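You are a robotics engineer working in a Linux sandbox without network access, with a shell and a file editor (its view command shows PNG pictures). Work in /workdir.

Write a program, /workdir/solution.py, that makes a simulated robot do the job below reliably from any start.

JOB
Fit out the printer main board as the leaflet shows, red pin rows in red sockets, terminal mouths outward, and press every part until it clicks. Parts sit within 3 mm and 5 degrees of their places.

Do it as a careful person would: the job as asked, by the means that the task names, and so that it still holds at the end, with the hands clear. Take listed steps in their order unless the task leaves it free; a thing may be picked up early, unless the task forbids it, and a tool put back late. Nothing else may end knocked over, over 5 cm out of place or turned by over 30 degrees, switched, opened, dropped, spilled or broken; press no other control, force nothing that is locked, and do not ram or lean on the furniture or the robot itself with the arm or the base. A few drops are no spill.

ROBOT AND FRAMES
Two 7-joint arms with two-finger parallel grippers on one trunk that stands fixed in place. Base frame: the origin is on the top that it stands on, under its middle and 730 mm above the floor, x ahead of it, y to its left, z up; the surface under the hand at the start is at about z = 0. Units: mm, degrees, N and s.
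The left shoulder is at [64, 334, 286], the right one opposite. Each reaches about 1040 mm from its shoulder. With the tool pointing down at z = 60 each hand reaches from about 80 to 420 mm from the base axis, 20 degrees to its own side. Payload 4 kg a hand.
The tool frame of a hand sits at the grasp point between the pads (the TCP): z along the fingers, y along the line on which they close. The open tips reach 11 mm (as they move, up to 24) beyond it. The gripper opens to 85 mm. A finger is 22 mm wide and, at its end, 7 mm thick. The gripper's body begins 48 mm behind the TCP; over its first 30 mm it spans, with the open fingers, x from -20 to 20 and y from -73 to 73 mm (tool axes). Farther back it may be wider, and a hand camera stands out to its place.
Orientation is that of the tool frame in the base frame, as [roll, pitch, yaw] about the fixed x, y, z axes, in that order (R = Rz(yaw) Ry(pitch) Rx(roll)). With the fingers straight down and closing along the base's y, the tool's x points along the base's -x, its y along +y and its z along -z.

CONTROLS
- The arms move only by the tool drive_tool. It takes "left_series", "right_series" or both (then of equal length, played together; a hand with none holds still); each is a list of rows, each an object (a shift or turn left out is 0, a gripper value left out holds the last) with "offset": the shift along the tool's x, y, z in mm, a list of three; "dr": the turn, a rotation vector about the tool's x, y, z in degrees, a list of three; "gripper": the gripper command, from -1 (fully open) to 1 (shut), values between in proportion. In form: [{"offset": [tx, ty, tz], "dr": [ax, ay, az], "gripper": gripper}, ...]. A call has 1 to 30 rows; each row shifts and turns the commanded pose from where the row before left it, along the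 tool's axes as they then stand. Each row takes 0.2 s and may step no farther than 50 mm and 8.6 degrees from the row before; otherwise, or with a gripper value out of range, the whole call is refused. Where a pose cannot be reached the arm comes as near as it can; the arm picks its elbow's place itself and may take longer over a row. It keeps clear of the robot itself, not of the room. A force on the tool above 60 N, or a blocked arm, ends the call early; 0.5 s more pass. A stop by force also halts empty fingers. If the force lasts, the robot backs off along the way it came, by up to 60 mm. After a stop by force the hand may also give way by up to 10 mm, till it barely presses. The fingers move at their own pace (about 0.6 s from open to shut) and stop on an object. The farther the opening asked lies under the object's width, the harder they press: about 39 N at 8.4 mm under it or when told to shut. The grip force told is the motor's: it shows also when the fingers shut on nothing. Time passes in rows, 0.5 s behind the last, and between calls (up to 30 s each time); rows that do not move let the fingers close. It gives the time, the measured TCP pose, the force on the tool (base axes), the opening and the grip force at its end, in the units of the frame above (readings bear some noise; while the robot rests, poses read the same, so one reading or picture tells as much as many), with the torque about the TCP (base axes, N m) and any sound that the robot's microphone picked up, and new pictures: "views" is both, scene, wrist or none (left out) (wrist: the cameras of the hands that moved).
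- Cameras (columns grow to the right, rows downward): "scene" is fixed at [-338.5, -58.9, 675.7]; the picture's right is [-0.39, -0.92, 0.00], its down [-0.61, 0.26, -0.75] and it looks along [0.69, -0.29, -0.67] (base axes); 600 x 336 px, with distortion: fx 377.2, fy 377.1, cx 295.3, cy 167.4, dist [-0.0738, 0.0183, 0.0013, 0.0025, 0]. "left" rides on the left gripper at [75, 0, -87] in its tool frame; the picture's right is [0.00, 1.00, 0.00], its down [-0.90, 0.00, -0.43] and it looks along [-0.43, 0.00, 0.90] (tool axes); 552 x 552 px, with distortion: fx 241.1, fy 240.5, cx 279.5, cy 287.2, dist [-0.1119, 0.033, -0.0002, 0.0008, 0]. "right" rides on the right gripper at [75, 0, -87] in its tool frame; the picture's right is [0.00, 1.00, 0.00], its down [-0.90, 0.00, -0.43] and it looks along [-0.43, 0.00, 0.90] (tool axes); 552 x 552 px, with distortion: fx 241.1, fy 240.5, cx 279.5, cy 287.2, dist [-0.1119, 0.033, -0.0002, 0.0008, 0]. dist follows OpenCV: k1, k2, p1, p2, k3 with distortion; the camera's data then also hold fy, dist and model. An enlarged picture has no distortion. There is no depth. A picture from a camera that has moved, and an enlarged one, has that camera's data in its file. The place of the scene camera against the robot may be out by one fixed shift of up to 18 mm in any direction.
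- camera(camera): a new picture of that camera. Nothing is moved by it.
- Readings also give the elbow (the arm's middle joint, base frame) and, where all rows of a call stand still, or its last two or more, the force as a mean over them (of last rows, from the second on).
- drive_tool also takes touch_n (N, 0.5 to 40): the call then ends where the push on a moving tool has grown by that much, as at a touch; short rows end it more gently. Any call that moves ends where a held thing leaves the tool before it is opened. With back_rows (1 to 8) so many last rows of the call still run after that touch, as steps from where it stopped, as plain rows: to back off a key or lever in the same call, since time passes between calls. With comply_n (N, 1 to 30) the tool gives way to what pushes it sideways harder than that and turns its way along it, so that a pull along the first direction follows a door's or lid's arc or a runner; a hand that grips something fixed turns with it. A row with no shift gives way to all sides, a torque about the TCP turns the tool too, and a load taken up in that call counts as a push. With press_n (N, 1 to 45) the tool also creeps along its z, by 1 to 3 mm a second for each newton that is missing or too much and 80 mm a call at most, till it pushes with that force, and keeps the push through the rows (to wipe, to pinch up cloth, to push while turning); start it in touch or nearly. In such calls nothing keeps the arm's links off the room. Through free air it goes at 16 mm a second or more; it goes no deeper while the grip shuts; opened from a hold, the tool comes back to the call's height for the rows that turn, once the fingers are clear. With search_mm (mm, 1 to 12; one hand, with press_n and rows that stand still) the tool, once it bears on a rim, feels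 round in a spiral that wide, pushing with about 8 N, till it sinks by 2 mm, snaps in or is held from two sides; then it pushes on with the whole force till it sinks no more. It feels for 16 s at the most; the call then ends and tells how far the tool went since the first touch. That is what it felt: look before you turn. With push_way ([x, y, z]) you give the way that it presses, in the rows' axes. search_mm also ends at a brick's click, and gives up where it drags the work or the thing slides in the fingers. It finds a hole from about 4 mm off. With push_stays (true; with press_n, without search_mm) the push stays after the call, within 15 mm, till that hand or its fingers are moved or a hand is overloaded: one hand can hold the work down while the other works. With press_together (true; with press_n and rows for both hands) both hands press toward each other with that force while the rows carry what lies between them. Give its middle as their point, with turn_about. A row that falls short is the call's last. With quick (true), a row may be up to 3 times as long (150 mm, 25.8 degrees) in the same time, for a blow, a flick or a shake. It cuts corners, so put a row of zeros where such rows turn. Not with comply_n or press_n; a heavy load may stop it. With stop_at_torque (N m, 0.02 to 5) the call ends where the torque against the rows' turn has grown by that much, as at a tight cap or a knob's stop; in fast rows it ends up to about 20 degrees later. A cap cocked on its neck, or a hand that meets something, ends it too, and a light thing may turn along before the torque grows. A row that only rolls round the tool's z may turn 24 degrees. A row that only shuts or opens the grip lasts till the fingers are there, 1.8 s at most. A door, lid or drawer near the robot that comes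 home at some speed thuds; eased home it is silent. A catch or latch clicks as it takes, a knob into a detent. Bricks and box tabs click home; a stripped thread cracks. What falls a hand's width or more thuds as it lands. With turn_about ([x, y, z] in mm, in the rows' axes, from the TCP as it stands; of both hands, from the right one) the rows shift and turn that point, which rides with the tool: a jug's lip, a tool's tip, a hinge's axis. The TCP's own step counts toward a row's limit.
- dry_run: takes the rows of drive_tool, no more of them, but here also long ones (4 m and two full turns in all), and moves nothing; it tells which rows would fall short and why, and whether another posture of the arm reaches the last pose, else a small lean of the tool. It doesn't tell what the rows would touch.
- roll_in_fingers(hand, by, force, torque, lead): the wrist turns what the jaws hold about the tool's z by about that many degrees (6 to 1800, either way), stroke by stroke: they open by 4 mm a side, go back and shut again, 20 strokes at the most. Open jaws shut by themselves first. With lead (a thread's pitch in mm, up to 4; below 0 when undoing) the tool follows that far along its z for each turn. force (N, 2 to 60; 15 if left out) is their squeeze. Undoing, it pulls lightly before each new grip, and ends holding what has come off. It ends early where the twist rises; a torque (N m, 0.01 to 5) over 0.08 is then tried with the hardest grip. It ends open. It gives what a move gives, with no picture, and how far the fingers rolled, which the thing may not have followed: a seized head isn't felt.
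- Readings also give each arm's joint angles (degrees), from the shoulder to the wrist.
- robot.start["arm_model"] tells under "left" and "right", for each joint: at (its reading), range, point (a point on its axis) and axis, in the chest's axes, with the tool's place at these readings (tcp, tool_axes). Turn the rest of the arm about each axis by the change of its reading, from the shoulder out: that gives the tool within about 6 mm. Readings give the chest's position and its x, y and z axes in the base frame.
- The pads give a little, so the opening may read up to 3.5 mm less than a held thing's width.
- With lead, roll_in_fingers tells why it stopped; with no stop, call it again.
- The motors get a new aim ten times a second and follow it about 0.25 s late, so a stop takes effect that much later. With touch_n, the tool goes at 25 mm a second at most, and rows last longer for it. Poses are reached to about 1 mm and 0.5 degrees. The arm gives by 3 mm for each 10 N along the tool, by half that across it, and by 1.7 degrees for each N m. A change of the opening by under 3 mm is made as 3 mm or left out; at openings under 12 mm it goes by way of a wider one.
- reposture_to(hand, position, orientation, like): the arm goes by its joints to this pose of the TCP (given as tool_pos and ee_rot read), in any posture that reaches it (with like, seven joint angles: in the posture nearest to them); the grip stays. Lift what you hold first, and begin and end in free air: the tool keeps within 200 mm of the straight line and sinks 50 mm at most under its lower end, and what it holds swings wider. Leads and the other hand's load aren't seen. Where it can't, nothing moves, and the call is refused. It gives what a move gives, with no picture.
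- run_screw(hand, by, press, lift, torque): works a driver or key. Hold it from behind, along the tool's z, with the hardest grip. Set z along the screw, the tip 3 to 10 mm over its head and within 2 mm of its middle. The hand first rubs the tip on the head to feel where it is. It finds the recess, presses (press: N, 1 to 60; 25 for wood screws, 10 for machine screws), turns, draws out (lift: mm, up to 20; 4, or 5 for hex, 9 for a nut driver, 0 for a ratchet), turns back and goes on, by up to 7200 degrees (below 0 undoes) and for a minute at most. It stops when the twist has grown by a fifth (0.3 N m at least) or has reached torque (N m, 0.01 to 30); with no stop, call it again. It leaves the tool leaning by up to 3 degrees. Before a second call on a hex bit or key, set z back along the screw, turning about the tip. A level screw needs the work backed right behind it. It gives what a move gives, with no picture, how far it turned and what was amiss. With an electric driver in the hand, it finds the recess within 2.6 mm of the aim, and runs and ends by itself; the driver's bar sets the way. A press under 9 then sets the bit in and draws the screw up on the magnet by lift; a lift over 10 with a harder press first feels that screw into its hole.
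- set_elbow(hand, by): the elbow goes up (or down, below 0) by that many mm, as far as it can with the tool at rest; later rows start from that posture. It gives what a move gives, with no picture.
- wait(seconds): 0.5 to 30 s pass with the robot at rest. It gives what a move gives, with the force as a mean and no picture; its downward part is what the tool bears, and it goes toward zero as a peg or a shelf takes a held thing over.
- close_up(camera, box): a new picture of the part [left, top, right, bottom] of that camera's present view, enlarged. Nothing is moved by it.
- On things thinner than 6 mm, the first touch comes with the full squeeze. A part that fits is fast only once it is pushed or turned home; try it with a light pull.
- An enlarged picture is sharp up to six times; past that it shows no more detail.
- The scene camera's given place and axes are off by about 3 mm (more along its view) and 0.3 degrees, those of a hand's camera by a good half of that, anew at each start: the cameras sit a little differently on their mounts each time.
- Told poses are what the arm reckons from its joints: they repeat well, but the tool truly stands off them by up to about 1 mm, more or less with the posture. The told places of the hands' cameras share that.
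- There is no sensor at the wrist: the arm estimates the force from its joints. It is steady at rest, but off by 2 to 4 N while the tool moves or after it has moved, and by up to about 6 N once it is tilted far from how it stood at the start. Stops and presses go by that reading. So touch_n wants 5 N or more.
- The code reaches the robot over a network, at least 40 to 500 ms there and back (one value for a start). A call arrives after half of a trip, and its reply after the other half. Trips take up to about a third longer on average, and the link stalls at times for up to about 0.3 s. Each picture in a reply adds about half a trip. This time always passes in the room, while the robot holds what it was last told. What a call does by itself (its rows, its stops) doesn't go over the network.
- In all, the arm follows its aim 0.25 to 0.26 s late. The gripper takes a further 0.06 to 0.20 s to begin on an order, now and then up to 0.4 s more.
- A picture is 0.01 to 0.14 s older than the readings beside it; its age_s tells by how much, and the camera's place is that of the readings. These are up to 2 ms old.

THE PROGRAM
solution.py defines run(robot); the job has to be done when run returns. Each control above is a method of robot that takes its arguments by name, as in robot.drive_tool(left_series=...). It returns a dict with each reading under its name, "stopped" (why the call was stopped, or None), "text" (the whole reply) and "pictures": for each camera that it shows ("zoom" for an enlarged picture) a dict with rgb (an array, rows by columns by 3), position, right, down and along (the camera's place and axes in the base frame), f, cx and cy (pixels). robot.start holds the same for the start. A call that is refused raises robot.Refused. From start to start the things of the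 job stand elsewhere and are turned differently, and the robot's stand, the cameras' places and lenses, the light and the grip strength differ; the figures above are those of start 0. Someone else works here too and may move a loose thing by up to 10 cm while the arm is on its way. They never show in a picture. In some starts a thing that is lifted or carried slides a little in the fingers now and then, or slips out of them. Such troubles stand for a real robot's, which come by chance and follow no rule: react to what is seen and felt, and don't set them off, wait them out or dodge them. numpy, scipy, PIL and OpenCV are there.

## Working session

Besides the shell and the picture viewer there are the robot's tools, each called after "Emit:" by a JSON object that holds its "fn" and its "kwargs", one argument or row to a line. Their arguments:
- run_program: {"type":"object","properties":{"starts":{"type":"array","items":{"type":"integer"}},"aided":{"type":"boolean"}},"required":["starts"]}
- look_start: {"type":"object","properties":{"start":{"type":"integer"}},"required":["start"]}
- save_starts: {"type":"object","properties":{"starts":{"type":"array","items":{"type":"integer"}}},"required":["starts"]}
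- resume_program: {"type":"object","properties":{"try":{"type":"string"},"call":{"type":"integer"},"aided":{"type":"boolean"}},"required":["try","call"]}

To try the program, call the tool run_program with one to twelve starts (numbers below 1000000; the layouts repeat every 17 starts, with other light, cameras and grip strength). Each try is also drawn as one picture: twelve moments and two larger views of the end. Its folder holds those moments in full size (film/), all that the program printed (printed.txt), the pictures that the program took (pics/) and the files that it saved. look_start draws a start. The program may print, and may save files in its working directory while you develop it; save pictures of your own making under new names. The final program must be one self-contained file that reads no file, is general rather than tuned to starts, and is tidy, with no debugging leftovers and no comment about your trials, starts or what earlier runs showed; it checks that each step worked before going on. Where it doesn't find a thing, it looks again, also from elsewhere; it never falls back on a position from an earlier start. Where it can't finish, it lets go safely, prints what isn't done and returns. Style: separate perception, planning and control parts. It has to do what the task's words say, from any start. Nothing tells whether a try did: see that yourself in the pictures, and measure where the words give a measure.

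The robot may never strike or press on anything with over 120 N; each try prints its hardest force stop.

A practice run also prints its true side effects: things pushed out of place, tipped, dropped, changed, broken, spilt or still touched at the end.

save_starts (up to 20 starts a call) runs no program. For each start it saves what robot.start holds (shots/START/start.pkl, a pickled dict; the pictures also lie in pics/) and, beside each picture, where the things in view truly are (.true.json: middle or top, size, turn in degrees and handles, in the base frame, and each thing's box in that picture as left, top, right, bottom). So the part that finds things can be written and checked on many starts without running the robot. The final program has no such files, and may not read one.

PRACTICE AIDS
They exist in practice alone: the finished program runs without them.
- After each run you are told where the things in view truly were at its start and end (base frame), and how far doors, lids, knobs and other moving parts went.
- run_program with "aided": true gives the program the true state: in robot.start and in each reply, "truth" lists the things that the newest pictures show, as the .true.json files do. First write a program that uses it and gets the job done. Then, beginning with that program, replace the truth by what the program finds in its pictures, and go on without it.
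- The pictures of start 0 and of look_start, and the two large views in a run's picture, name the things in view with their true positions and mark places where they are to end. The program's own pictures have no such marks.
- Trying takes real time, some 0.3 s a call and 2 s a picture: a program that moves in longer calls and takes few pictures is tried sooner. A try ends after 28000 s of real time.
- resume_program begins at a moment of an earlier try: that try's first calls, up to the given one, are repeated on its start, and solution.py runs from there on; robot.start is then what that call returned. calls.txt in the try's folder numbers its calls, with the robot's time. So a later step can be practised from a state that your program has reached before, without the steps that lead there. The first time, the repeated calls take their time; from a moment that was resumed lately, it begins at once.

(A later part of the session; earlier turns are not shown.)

```bash
cd /workdir && wc -l src/*.py && cat src/00_head.py src/05_boxes.py src/07_shape.py src/10_robot.py
```

```text
   93 src/00_head.py
   88 src/05_boxes.py
   79 src/07_shape.py
   61 src/10_robot.py
   99 src/12_parts.py
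   97 src/20_view.py
  281 src/25_fit.py
  167 src/27_find.py
   40 src/30_world.py
   71 src/40_kin.py
  164 src/45_motion.py
   50 src/47_sight.py
  121 src/60_arm.py
   64 src/65_crew.py
 1475 total
"""Fit out the printer main board as its leaflet shows."""
import functools
import itertools

import cv2
import numpy as np
from scipy.spatial.transform import Rotation

# ======================================================================
# Geometry
# ======================================================================

X, Y, Z = np.eye(3)


def unit(v):
    v = np.asarray(v, float)
    return v / np.maximum(np.linalg.norm(v, axis=-1, keepdims=True), 1e-12)


def turn(axis, degrees):
    """Rotation matrix about an axis."""
    return Rotation.from_rotvec(unit(axis) * np.radians(degrees)).as_matrix()


def turns(index, radians):
    """Stack of rotation matrices about one coordinate axis."""
    c, s = np.cos(radians), np.sin(radians)
    a, b = (index + 1) % 3, (index + 2) % 3
    R = np.zeros(np.shape(radians) + (3, 3))
    R[..., index, index] = 1
    R[..., a, a], R[..., a, b], R[..., b, a], R[..., b, b] = c, -s, s, c
    return R


def frame(R=None, p=(0, 0, 0)):
    """Homogeneous transform from a rotation and a place."""
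    T = np.eye(4)
    if R is not None:
        T[:3, :3] = R
    T[:3, 3] = p
    return T


def shift(x=0.0, y=0.0, z=0.0):
    return frame(p=(x, y, z))


def inverse(T):
    return frame(T[:3, :3].T, -T[:3, :3].T @ T[:3, 3])


def apply(T, points):
    return np.asarray(points, float) @ T[:3, :3].T + T[:3, 3]


def moved(T, by):
    """The pose T, shifted in the base frame."""
    return frame(T[:3, :3], T[:3, 3] + by)


def angle_between(Ta, Tb):
    c = (np.trace(Ta[:3, :3].T @ Tb[:3, :3]) - 1) / 2
    return float(np.degrees(np.arccos(np.clip(c, -1, 1))))


def distance_between(Ta, Tb):
    return float(np.linalg.norm(Ta[:3, 3] - Tb[:3, 3]))


def blend(Ta, Tb, share):
    """The pose a share of the way from Ta to Tb."""
    vec = Rotation.from_matrix(Ta[:3, :3].T @ Tb[:3, :3]).as_rotvec()
    R = Ta[:3, :3] @ Rotation.from_rotvec(vec * share).as_matrix()
    return frame(R, Ta[:3, 3] + (Tb[:3, 3] - Ta[:3, 3]) * share)


def aligning(a, b):
    """The least rotation that takes direction a to direction b."""
    a, b = unit(a), unit(b)
    axis = np.cross(a, b)
    if np.linalg.norm(axis) < 1e-9:
        if a @ b > 0:
            return np.eye(3)
        axis = np.cross(a, X if abs(a[0]) < 0.9 else Y)
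    return turn(axis, np.degrees(np.arccos(np.clip(a @ b, -1, 1))))


def pointing_down(yaw, lean=0.0):
    """Tool orientation: fingers down, camera toward the yaw, leaning about the closing line."""
    return turn(Z, yaw) @ turn(X, 180) @ turn(Y, lean)


class Boxes:
    """A set of oriented boxes: middles, rotations and half sizes."""

    def __init__(self, middle=(), rotation=(), half=()):
        self.middle = np.asarray(middle, float).reshape(-1, 3)
        self.rotation = np.asarray(rotation, float).reshape(-1, 3, 3)
        self.half = np.asarray(half, float).reshape(-1, 3)

    @classmethod
    def spanning(cls, spans):
        """From rows of (x0, x1, y0, y1, z0, z1)."""
        s = np.sort(np.asarray(spans, float).reshape(-1, 3, 2), axis=2)
        return cls(s.mean(axis=2), np.tile(np.eye(3), (len(s), 1, 1)), (s[:, :, 1] - s[:, :, 0]) / 2)

    @classmethod
    def column(cls, x, y, radius, z0, z1):
        """Four crossed boxes that cover an upright cylinder."""
        half = [radius, radius * np.sin(np.pi / 8), (z1 - z0) / 2]
        return cls([[x, y, (z0 + z1) / 2]] * 4, turns(2, np.arange(4) * np.pi / 4), [half] * 4)

    def __len__(self):
        return len(self.middle)

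    def __add__(self, other):
        return Boxes(np.vstack([self.middle, other.middle]), np.vstack([self.rotation, other.rotation]),
                     np.vstack([self.half, other.half]))

    def __getitem__(self, which):
        return Boxes(self.middle[which], self.rotation[which], self.half[which])

    def at(self, T):
        """The boxes carried to a pose, or to each of a stack of poses."""
        T = np.asarray(T).reshape(-1, 1, 4, 4)
        R = T[..., :3, :3]
        middle = (R @ self.middle[..., None])[..., 0] + T[..., :3, 3]
        return Boxes(middle, R @ self.rotation, np.tile(self.half, (len(T), 1)))

    def grown(self, by):
        return Boxes(self.middle, self.rotation, self.half + by)

    def corners(self):
        signs = np.array(list(itertools.product((-1, 1), repeat=3)))
        local = signs[None] * self.half[:, None]
        return (local @ self.rotation.transpose(0, 2, 1) + self.middle[:, None]).reshape(-1, 3)

    def distances(self, points):
        """Distance of each point to each box (zero inside)."""
        points = np.reshape(points, (-1, 3))
        local = (points[None] - self.middle[:, None]) @ self.rotation
        return np.linalg.norm(np.maximum(np.abs(local) - self.half[:, None], 0), axis=2).T

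    def clearances(self, other, far=20.0):
        """For each of these boxes, its least gap to the others (below 0 if they overlap), up to far."""
        result = np.full(len(self), float(far))
        if not len(other) or not len(self):
            return result
        reach = np.linalg.norm(self.half, axis=1)
        i, j = np.nonzero(other.distances(self.middle) < reach[:, None] + far)
        if not len(i):
            return result
        back = self.rotation[i].transpose(0, 2, 1)
        R = back @ other.rotation[j]
        t = (back @ (other.middle[j] - self.middle[i])[..., None])[..., 0]
        a, b, size = self.half[i], other.half[j], np.abs(R)
        gap = np.maximum((np.abs(t) - a - (size @ b[..., None])[..., 0]).max(axis=1),
                         (np.abs(t[:, None] @ R) - a[:, None] @ size - b[:, None])[:, 0].max(axis=1))
        n, p = [1, 2, 0], [2, 0, 1]
        cross = (np.abs(t[:, p, None] * R[:, n] - t[:, n, None] * R[:, p])
                 - a[:, n, None] * size[:, p] - a[:, p, None] * size[:, n]
                 - b[:, None, n] * size[:, :, p] - b[:, None, p] * size[:, :, n])
        length = np.sqrt(np.maximum(1 - R ** 2, 0))
        cross = np.where(length > 0.02, cross / np.maximum(length, 0.02), -np.inf)
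        np.minimum.at(result, i, np.maximum(gap, cross.max(axis=(1, 2))))
        return result

    def entries(self, origin, directions):
        """Where rays origin + t * direction enter each box: t (inf if they miss), rays by boxes."""
        start = ((origin - self.middle)[:, None] @ self.rotation)
        way = directions[None] @ self.rotation
        with np.errstate(divide="ignore", invalid="ignore"):
            step = 1 / np.where(np.abs(way) < 1e-9, 1e-9, way)
        centre, spread = -start * step, np.abs(step) * self.half[:, None]
        near, far = centre - spread, centre + spread
        near = np.maximum(np.maximum(near[..., 0], near[..., 1]), near[..., 2])
        far = np.minimum(np.minimum(far[..., 0], far[..., 1]), far[..., 2])
        return np.where((near < far) & (near > 0), near, np.inf).T


OPEN = -1
RED, ORANGE, YELLOW, GOLD, LIME, GREEN, BLUE, NAVY, BLACK, GREY, WHITE = range(11)


def spread_directions(count):
    """Directions spread evenly over the sphere."""
    z = 1 - (2 * np.arange(count) + 1) / count
    around = np.arange(count) * np.pi * (3 - np.sqrt(5))
    return np.stack([np.sqrt(1 - z ** 2) * np.cos(around), np.sqrt(1 - z ** 2) * np.sin(around), z], axis=1)


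DIRECTIONS = spread_directions(150)


class Shape:
    """A rigid thing made of coloured boxes, with sample points on its edges and faces.

    A piece is (colour, x0, x1, y0, y1, z0, z1); the edges of vague pieces are not looked for.
    """

    def __init__(self, sharp, vague=(), spacing=1.0, skin_points=560):
        pieces, self.skin_points = list(sharp) + list(vague), skin_points
        self.colours = np.array([piece[0] for piece in pieces])
        self.boxes = Boxes.spanning([piece[1:] for piece in pieces])
        corners = self.boxes.corners()
        self.low, self.high = corners.min(axis=0), corners.max(axis=0)
        self.middle = (self.low + self.high) / 2
        self.radius = float(np.linalg.norm(corners - self.middle, axis=1).max())
        self.sample_edges(len(sharp), spacing)

    def colour_at(self, points):
        """The colour of the piece that holds each point, or OPEN."""
        inside = self.boxes.distances(points) == 0
        return np.where(inside.any(axis=1), self.colours[inside.argmax(axis=1)], OPEN)

    def first_hits(self, eye, directions):
        """Range and colour of what rays from the eye meet, all in the shape's frame."""
        entries = self.boxes.entries(eye, directions)
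        ranges = entries.min(axis=1)
        return ranges, np.where(np.isfinite(ranges), self.colours[entries.argmin(axis=1)], OPEN)

    def sample_edges(self, count, spacing):
        rows = []
        for box, axis, b, c in itertools.product(range(count), range(3), (-1, 1), (-1, 1)):
            n = int(round(2 * self.boxes.half[box, axis] / spacing))
            rows += [(box, axis, *np.roll([(2 * i + 1) / n - 1, b, c], axis)) for i in range(n)]
        rows = np.array(rows)
        box, axis = rows[:, 0].astype(int), rows[:, 1].astype(int)
        points = self.boxes.middle[box] + rows[:, 2:] * self.boxes.half[box]
        around = np.stack([b * np.eye(3)[(axis + 1) % 3] + c * np.eye(3)[(axis + 2) % 3]
                           for b, c in ((1, 1), (1, -1), (-1, -1), (-1, 1))], axis=1)
        seen = self.colour_at(points[:, None] + 0.004 * around).reshape(-1, 4)
        free = seen == OPEN
        one_colour = np.where(free, 99, seen).min(axis=1) == seen.max(axis=1)
        real = free.any(axis=1) & ~((free.sum(axis=1) == 2) & one_colour)
        self.edge_points, self.edge_ways = points[real], np.eye(3)[axis[real]]
        self.edge_probes = (points + 0.03 * unit((around * free[..., None]).sum(axis=1)))[real]
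        self.edge_source = rows[real]

    def skin(self):
        """Points spread over the surface: places, area vectors, colours, and from where each shows."""
        count, half = self.skin_points, self.boxes.half
        areas = np.repeat(4 * half.prod(axis=1, keepdims=True) / half, 2, axis=1).ravel()
        shares = areas ** 0.8 / np.sum(areas ** 0.8)
        face = np.searchsorted(np.cumsum(shares), (np.arange(count) + 0.5) / count)
        box, normals = face // 6, np.eye(3)[face % 6 // 2] * (face % 2 * 2 - 1)[:, None]
        steps = (np.arange(count)[:, None] * [0.8191725, 0.6710436, 0.5497005] + 0.4) % 1 * 2 - 1
        points = self.boxes.middle[box] + np.where(normals != 0, normals, steps) * half[box]
        bare = self.colour_at(points + 0.01 * normals) == OPEN
        points, normals, colours = points[bare], normals[bare], self.colours[box[bare]]
        shows = []
        for eye in self.middle + DIRECTIONS * 12 * self.radius:
            sight = points + 0.02 * normals - eye
            hidden = self.first_hits(eye, unit(sight))[0] < np.linalg.norm(sight, axis=1)
            shows.append(~hidden | (np.sum(sight * normals, axis=1) > 0))
        return points, normals * (areas / shares / count)[face[bare], None], colours, np.array(shows)


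# ======================================================================
# What is known beforehand: the robot and its cell
# ======================================================================

HANDS = ("left", "right")
FULL_OPENING = 85.0
PAD_HALF_WIDTH, PAD_LENGTH, PAD_THICKNESS = 11.0, 37.5, 7.5
CAMERA_MOUNT = frame(np.array([[0, 1, 0], [-0.9026, 0, -0.4305], [-0.4305, 0, 0.9026]]).T, (75, 0, -87.4))
BENCH = frame(turn(Z, -45))        # x runs along the wall behind the bench, y toward it
WALL_CLEAR_TO = 415.0              # the whiteboard's tray stands out to here
SURVEY_HEIGHT = 335.0              # the hands are above anything on the bench here
PARKED = {"left": frame(pointing_down(225), (250, 150, 350)), "right": frame(pointing_down(135), (260, -660, 340))}


def tip_reach(opening):
    """How far the finger tips lie beyond the TCP; the fingers swing on an arc."""
    return np.sqrt(57.15 ** 2 - (opening / 2 - 4.9) ** 2) - 32.5


def both_sides(spans):
    return spans + [(x0, x1, -y0, -y1, z0, z1) for x0, x1, y0, y1, z0, z1 in spans]


def pad_boxes(narrow, wide=None):
    """The space the pads sweep between two openings, in the tool frame."""
    wide = narrow if wide is None else wide
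    tip = max(tip_reach(narrow), tip_reach(wide))
    return Boxes.spanning(both_sides([(-PAD_HALF_WIDTH, PAD_HALF_WIDTH, narrow / 2, wide / 2 + PAD_THICKNESS,
                                       tip_reach(wide) - PAD_LENGTH, tip)]))


def finger_boxes(narrow, wide=None):
    wide = narrow if wide is None else wide
    tip, inner, outer = tip_reach(narrow), narrow / 2, wide / 2
    return pad_boxes(narrow, wide) + Boxes.spanning(both_sides([
        (-7.5, 7.5, inner + 7, outer + 13.5, tip - 40, tip - 6.5),
        (-14.5, 14.5, inner, outer + 20, tip - 62, tip_reach(wide) - 36),
        (-14.5, 14.5, inner, outer + 33, tip - 62, tip_reach(wide) - 43)]))


HAND_BODY = Boxes.spanning([
    (-20, 20, -56, 56, -75, -37), (-20, 20, -73, 73, -100, -50),
    (-38, 38, -27, 27, -260, -98), (-27, 27, -38, 38, -260, -98),
    (-56, -30, -14, 14, -123, -81), (63, 100, -15, 15, -118, -80),
    (30, 80, -46, 46, -172, -105)]).grown(4)
HAND_BALLS = np.array([(0, 0, -235, 45), (20, 0, -160, 68), (0, 0, -85, 75), (82, 0, -98, 28), (0, 0, -15, 50)], float)


def hand_boxes(narrow, wide=None):
    return finger_boxes(narrow, wide) + HAND_BODY


def cell_boxes():
    """The wall and the trunk."""
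    wall = Boxes.spanning([(-1500, 1500, WALL_CLEAR_TO, 900, -100, 1500)]).at(BENCH)
    pole = Boxes.spanning([(-24, 24, -24, 24, 0, 660), (-70, 90, -90, 90, 620, 800)])
    trunk = (Boxes.column(0, 0, 50, 0, 80) + Boxes.spanning([(-100, 80, -32, 32, 76, 112)])
             + pole.at(frame(turn(Y, -14), (0, 0, 100))))
    return wall + trunk.grown(5)
```

```bash
cd /workdir && cat src/12_parts.py src/20_view.py
```

```text
# ======================================================================
# What is known beforehand: the kit and the leaflet's steps
# ======================================================================

ANY_WAY = np.array([aligning(Z, way) @ turn(Z, spin) for way in spread_directions(130) for spin in range(0, 360, 18)])
UPRIGHT = np.array([turn(Z, spin) for spin in range(0, 360, 4)])


class Kind:
    """A kind of thing: how it looks, the room it takes, and the sides (their normals) it can lie on.

    Its origin is in the middle of its underside. It looks much the same when turned about z by a
    multiple of the period; twins are the other poses that it can be mistaken in.
    """

    def __init__(self, name, shape, solid, marks, period=360, twins=(), rests=(), ways=ANY_WAY):
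        self.name, self.shape, self.solid, self.marks = name, shape, Boxes.spanning(solid), marks
        self.alike = [turn(Z, angle) for angle in range(0, 360, period)]
        self.twins, self.rests, self.ways = twins, rests, ways


def span(length, width, z0, z1, x=0.0, y=0.0):
    return x - length / 2, x + length / 2, y - width / 2, y + width / 2, z0, z1


def half_turn(axis, z=0.0):
    return shift(z=z) @ frame(turn(axis, 180)) @ shift(z=-z)


def pin_rows(apart):
    """The two rows of pins under a module, the red one toward -x."""
    pieces = []
    for colour, x in ((RED, -apart / 2), (BLACK, apart / 2)):
        pieces += [(colour, *span(2.4, 20.25, 6, 8.5, x)), (colour, *span(2.4, 20.25, 10.1, 10.2, x))]
        pieces += [(GOLD, *span(0.64, 0.64, 0, 11.45, x, (i - 3.5) * 2.54)) for i in range(8)]
    return pieces


def fuse(name, colour):
    pieces = [(colour, *span(18.4, 3.8, 6.6, 16.6)), (colour, *span(18.8, 5.2, 16.6, 18.9))]
    pieces += [(GREY, *span(5.35, 0.6, 0, 6.6, x)) for x in (-4.62, 4.62)]
    return Kind(name, Shape(pieces), [span(14.6, 0.7, 0, 6.6), span(18.9, 4.2, 6.6, 16.6), span(19, 5.4, 16.6, 19)],
                (colour,), 180, [half_turn(X, 12.75)], [turn(X, 86.6) @ Z, turn(X, -86.6) @ Z])


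def terminal(name, colour, ways):
    """A terminal block, its mouths toward -y."""
    length, places = ways * 5.08 + 3.66, (np.arange(ways) - (ways - 1) / 2) * 5.08
    pieces = [(colour, *span(length, 12.65, 6.85, 20.5)), (colour, *span(length - 1.7, 9, 0, 6.85))]
    mouths = [(BLACK, *span(3.2, 0.2, 10.8, 15.5, x, -6.33)) for x in places]
    screws = [(GREY, *span(3, 3, 20.5, 21, x)) for x in places]
    return Kind(name, Shape(pieces + mouths, screws), [span(length - 1.7, 9, 0, 7), span(length + 0.2, 13, 7, 21)],
                (colour,), 180, [half_turn(Z)], [Z, Y, -Y, X, -X, -Z])


def pocket_rim(outer, inner, z0, z1):
    middle, wall = (outer + inner) / 4, (outer - inner) / 2
    return [piece for at in (-middle, middle) for piece in (span(wall, outer, z0, z1, x=at), span(outer, wall, z0, z1, y=at))]


DRIVER = Kind("stepper driver",
              Shape(pin_rows(12.7) + [(WHITE, *span(15.1, 20.25, 8.5, 10.1)), (BLUE, *span(9.1, 12.95, 10.1, 22))]),
              [span(13.4, 18.5, 0, 6), span(15.24, 20.32, 6, 10.1), span(13.4, 18.5, 10.1, 11.5), span(9.1, 13, 10.1, 22)],
              (BLUE, RED), rests=[Z, turn(Y, 104.4) @ Z, turn(Y, -104.4) @ Z, turn(X, 107.1) @ Z, turn(X, -107.1) @ Z, -Z])
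RADIO = Kind("radio module",
             Shape(pin_rows(22.86) + [(NAVY, *span(25.7, 33.75, 8.5, 10.1)), (GREY, *span(13.9, 16.9, 10.1, 13.15, y=-0.5))]),
             [span(23.5, 18.5, 0, 6), span(25.4, 20.32, 6, 8.5), span(25.7, 34, 8.5, 10.1), span(23.5, 18.5, 10.1, 11.5),
              span(14, 17, 10.1, 13.2, y=-0.5)], (NAVY,), rests=[Z, -Z])
RED_FUSE, YELLOW_FUSE = fuse("red fuse", RED), fuse("yellow fuse", YELLOW)
GREEN_TERMINAL, ORANGE_TERMINAL = terminal("green terminal", LIME, 4), terminal("orange terminal", ORANGE, 2)
BRIDGE = Kind("fan bridge",
              Shape([(ORANGE, *piece) for piece in [span(164, 47.9, 0, 4.8)] + pocket_rim(46.9, 42, 4.8, 9)],
                    [(GREY, *span(28, 28, -0.02, 4.82))], spacing=2),
              [span(164, 48, 0, 5)] + pocket_rim(47, 41, 5, 9), (ORANGE,), 180, rests=[Z], ways=UPRIGHT)
FAN = Kind("fan", Shape([(BLACK, *span(39.8, 39.8, 0, 13.7))], [(WHITE, *span(12, 12, 13, 13.75))], spacing=1.5),
           [span(40, 40, 0, 14)], (BLACK,), 90, [half_turn(X, 6.85)], [Z, X, -X, Y, -Y, -Z])

DRIVER_PLACES = [(x, 24) for x in (-48, -24, 0, 24, 48)]
RADIO_PLACE, FUSE_PLACES, GREEN_PLACE, ORANGE_PLACE = (-47, -26), [(-5, -19), (22, -19)], (8, -40), (52, -34)
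POSTS = [(-75.5, 24), (75.5, 24)]


def main_board():
    sockets = [(colour, *span(4.1, 21.7, 10, 18.5, x + side * apart / 2, y))
               for (x, y), apart in [(place, 12.7) for place in DRIVER_PLACES] + [(RADIO_PLACE, 22.86)]
               for colour, side in ((RED, -1), (BLACK, 1))]
    sockets += [(BLACK, *span(20.5, 6.8, 10, 18, *place)) for place in FUSE_PLACES]
    sockets += [(LIME, *span(26.2, 12.85, 10, 18, *GREEN_PLACE)), (ORANGE, *span(16.1, 12.85, 10, 18, *ORANGE_PLACE))]
    stripes = [(colour, *span(20.3, 2.8, 10, 10.1, x, y - 5.3)) for colour, (x, y) in zip((RED, YELLOW), FUSE_PLACES)]
    posts = [span(*size, *place) for place in POSTS for size in ((12, 12, 6, 43), (6.2, 6.2, 43, 53))]
    base, card, capacitors = span(164, 108, 0, 6), span(138, 98, 6, 10), span(104, 7, 10, 17.5, y=43)
    shape = Shape(sockets + stripes + [(GREEN, *card)], [(GREY, *piece) for piece in posts + [base]], 1.5, 1500)
    return Kind("main board", shape, [piece[1:] for piece in sockets] + posts + [base, card, capacitors],
                (RED,), rests=[Z], ways=UPRIGHT)


BOARD = main_board()
WORK_BOARD_SIZE, STAND_PLACES, REST_PLACES = (520, 220, 12), [(130, 70), (185, 70)], [(-211, -70), (-121, -70)]
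LEAFLET_SIZE, LEAFLET_LEAN = (420, 306), 30
# ======================================================================
# Perception: pictures and colours
# ======================================================================

# colour: hue, its spread, least saturation, least brightness
HUES = {RED: (0, 11, 0.32, 0.07), ORANGE: (22, 10, 0.28, 0.08), YELLOW: (53, 9, 0.36, 0.20),
        GOLD: (42, 14, 0.33, 0.08), LIME: (129, 12, 0.28, 0.07), GREEN: (140, 22, 0.17, 0.04),
        BLUE: (217, 14, 0.50, 0.08), NAVY: (225, 16, 0.34, 0.08)}


def ramp(value, middle, width):
    return np.clip((value - middle) / width + 0.5, 0, 1)


class View:
    """A picture without distortion, with the pose of the camera that took it."""

    def __init__(self, rgb, f, cx, cy, told, mount_error, opening):
        self.rgb, self.f, self.centre = rgb, float(f), np.array([cx, cy], float)
        self.told, self.opening = told, opening
        self.tool = told @ inverse(CAMERA_MOUNT)
        self.fingers = finger_boxes(opening).grown(0.4).at(self.tool)
        self.arms = self.fingers    # all of the robot that may show
        self.correct(mount_error)

    def correct(self, mount_error):
        self.pose = self.told @ mount_error
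        self.eye = self.pose[:3, 3]

    def local(self, points):
        return (np.asarray(points, float) - self.eye) @ self.pose[:3, :3]

    def project(self, points):
        p = self.local(points)
        return self.centre + self.f * p[..., :2] / np.maximum(p[..., 2:], 1e-3)

    def rays(self, pixels):
        xy = (np.asarray(pixels, float) - self.centre) / self.f
        return unit(np.concatenate([xy, np.ones(xy.shape[:-1] + (1,))], axis=-1) @ self.pose[:3, :3].T)

    def on_level(self, pixels, z):
        """Where the pixels' rays meet the level z."""
        rays = self.rays(pixels)
        return self.eye + rays * ((z - self.eye[2]) / np.minimum(rays[..., 2:], -1e-3))

    def inside(self, pixels, border=0):
        rows, columns = self.rgb.shape[:2]
        u, v = pixels[..., 0], pixels[..., 1]
        return (u >= border) & (v >= border) & (u <= columns - 1 - border) & (v <= rows - 1 - border)

    def scale(self, point):
        """Pixels to the millimetre at a point."""
        return self.f / self.local(point)[..., 2]

    def covered(self, boxes):
        """Mask of the pixels that boxes in front of the camera cover."""
        rows, columns = self.rgb.shape[:2]
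        pixels = np.stack(np.meshgrid(np.arange(1, columns, 3), np.arange(1, rows, 3)), axis=-1)
        rays = self.rays(pixels.reshape(-1, 2))
        mask = np.zeros(len(rays), bool)
        for i, (middle, half) in enumerate(zip(boxes.middle - self.eye, boxes.half)):
            toward = np.nonzero((rays @ middle) ** 2 >= middle @ middle - half @ half)[0]
            mask[toward] |= np.isfinite(boxes[[i]].entries(self.eye, rays[toward])[:, 0])
        return cv2.resize(mask.reshape(pixels.shape[:2]).astype(np.uint8), (columns, rows), interpolation=cv2.INTER_NEAREST) > 0

    def smooth(self):
        """The picture with less grain, and with its light parts at a standard brightness."""
        picture = cv2.GaussianBlur(self.rgb.astype(np.float32) / 255, (0, 0), 0.7)
        return picture * np.float32(np.clip(0.75 / np.percentile(picture[::4, ::4].max(axis=2), 80), 0.85, 1.5))

    def sample(self, picture, points):
        """A picture's values where points in space show, and whether they show in it at all."""
        pixels = self.project(points)
        shown = self.inside(pixels) & (self.local(points)[..., 2] > 10)
        u, v = np.moveaxis(np.where(shown[..., None], pixels + 0.5, 0).astype(int), -1, 0)
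        return picture[v, u], shown


def likeness(rgb, colour):
    """From 0 to 1, how much each pixel looks like a colour."""
    hsv = cv2.cvtColor(np.ascontiguousarray(rgb, np.float32).reshape(-1, 1, 3), cv2.COLOR_RGB2HSV)
    hue, saturation, value = np.moveaxis(hsv.reshape(np.shape(rgb)), -1, 0)
    if colour in HUES:
        middle, spread, pale, dark = HUES[colour]
        off = np.abs((hue - middle + 180) % 360 - 180)
        return ramp(-off, -spread, 6) * ramp(saturation, pale, 0.16) * ramp(value, dark, dark)
    if colour == BLACK:
        return ramp(-value, -0.40, 0.16) * ramp(-saturation * value, -0.09, 0.06)
    return ramp(-saturation, -0.24, 0.12) * ramp(value, 0.3 if colour == GREY else 0.42, 0.2)


def camera_pose(picture):
    axes = np.stack([picture["right"], picture["down"], picture["along"]], axis=1)
    return frame(Rotation.from_matrix(axes).as_matrix(), picture["position"])
```

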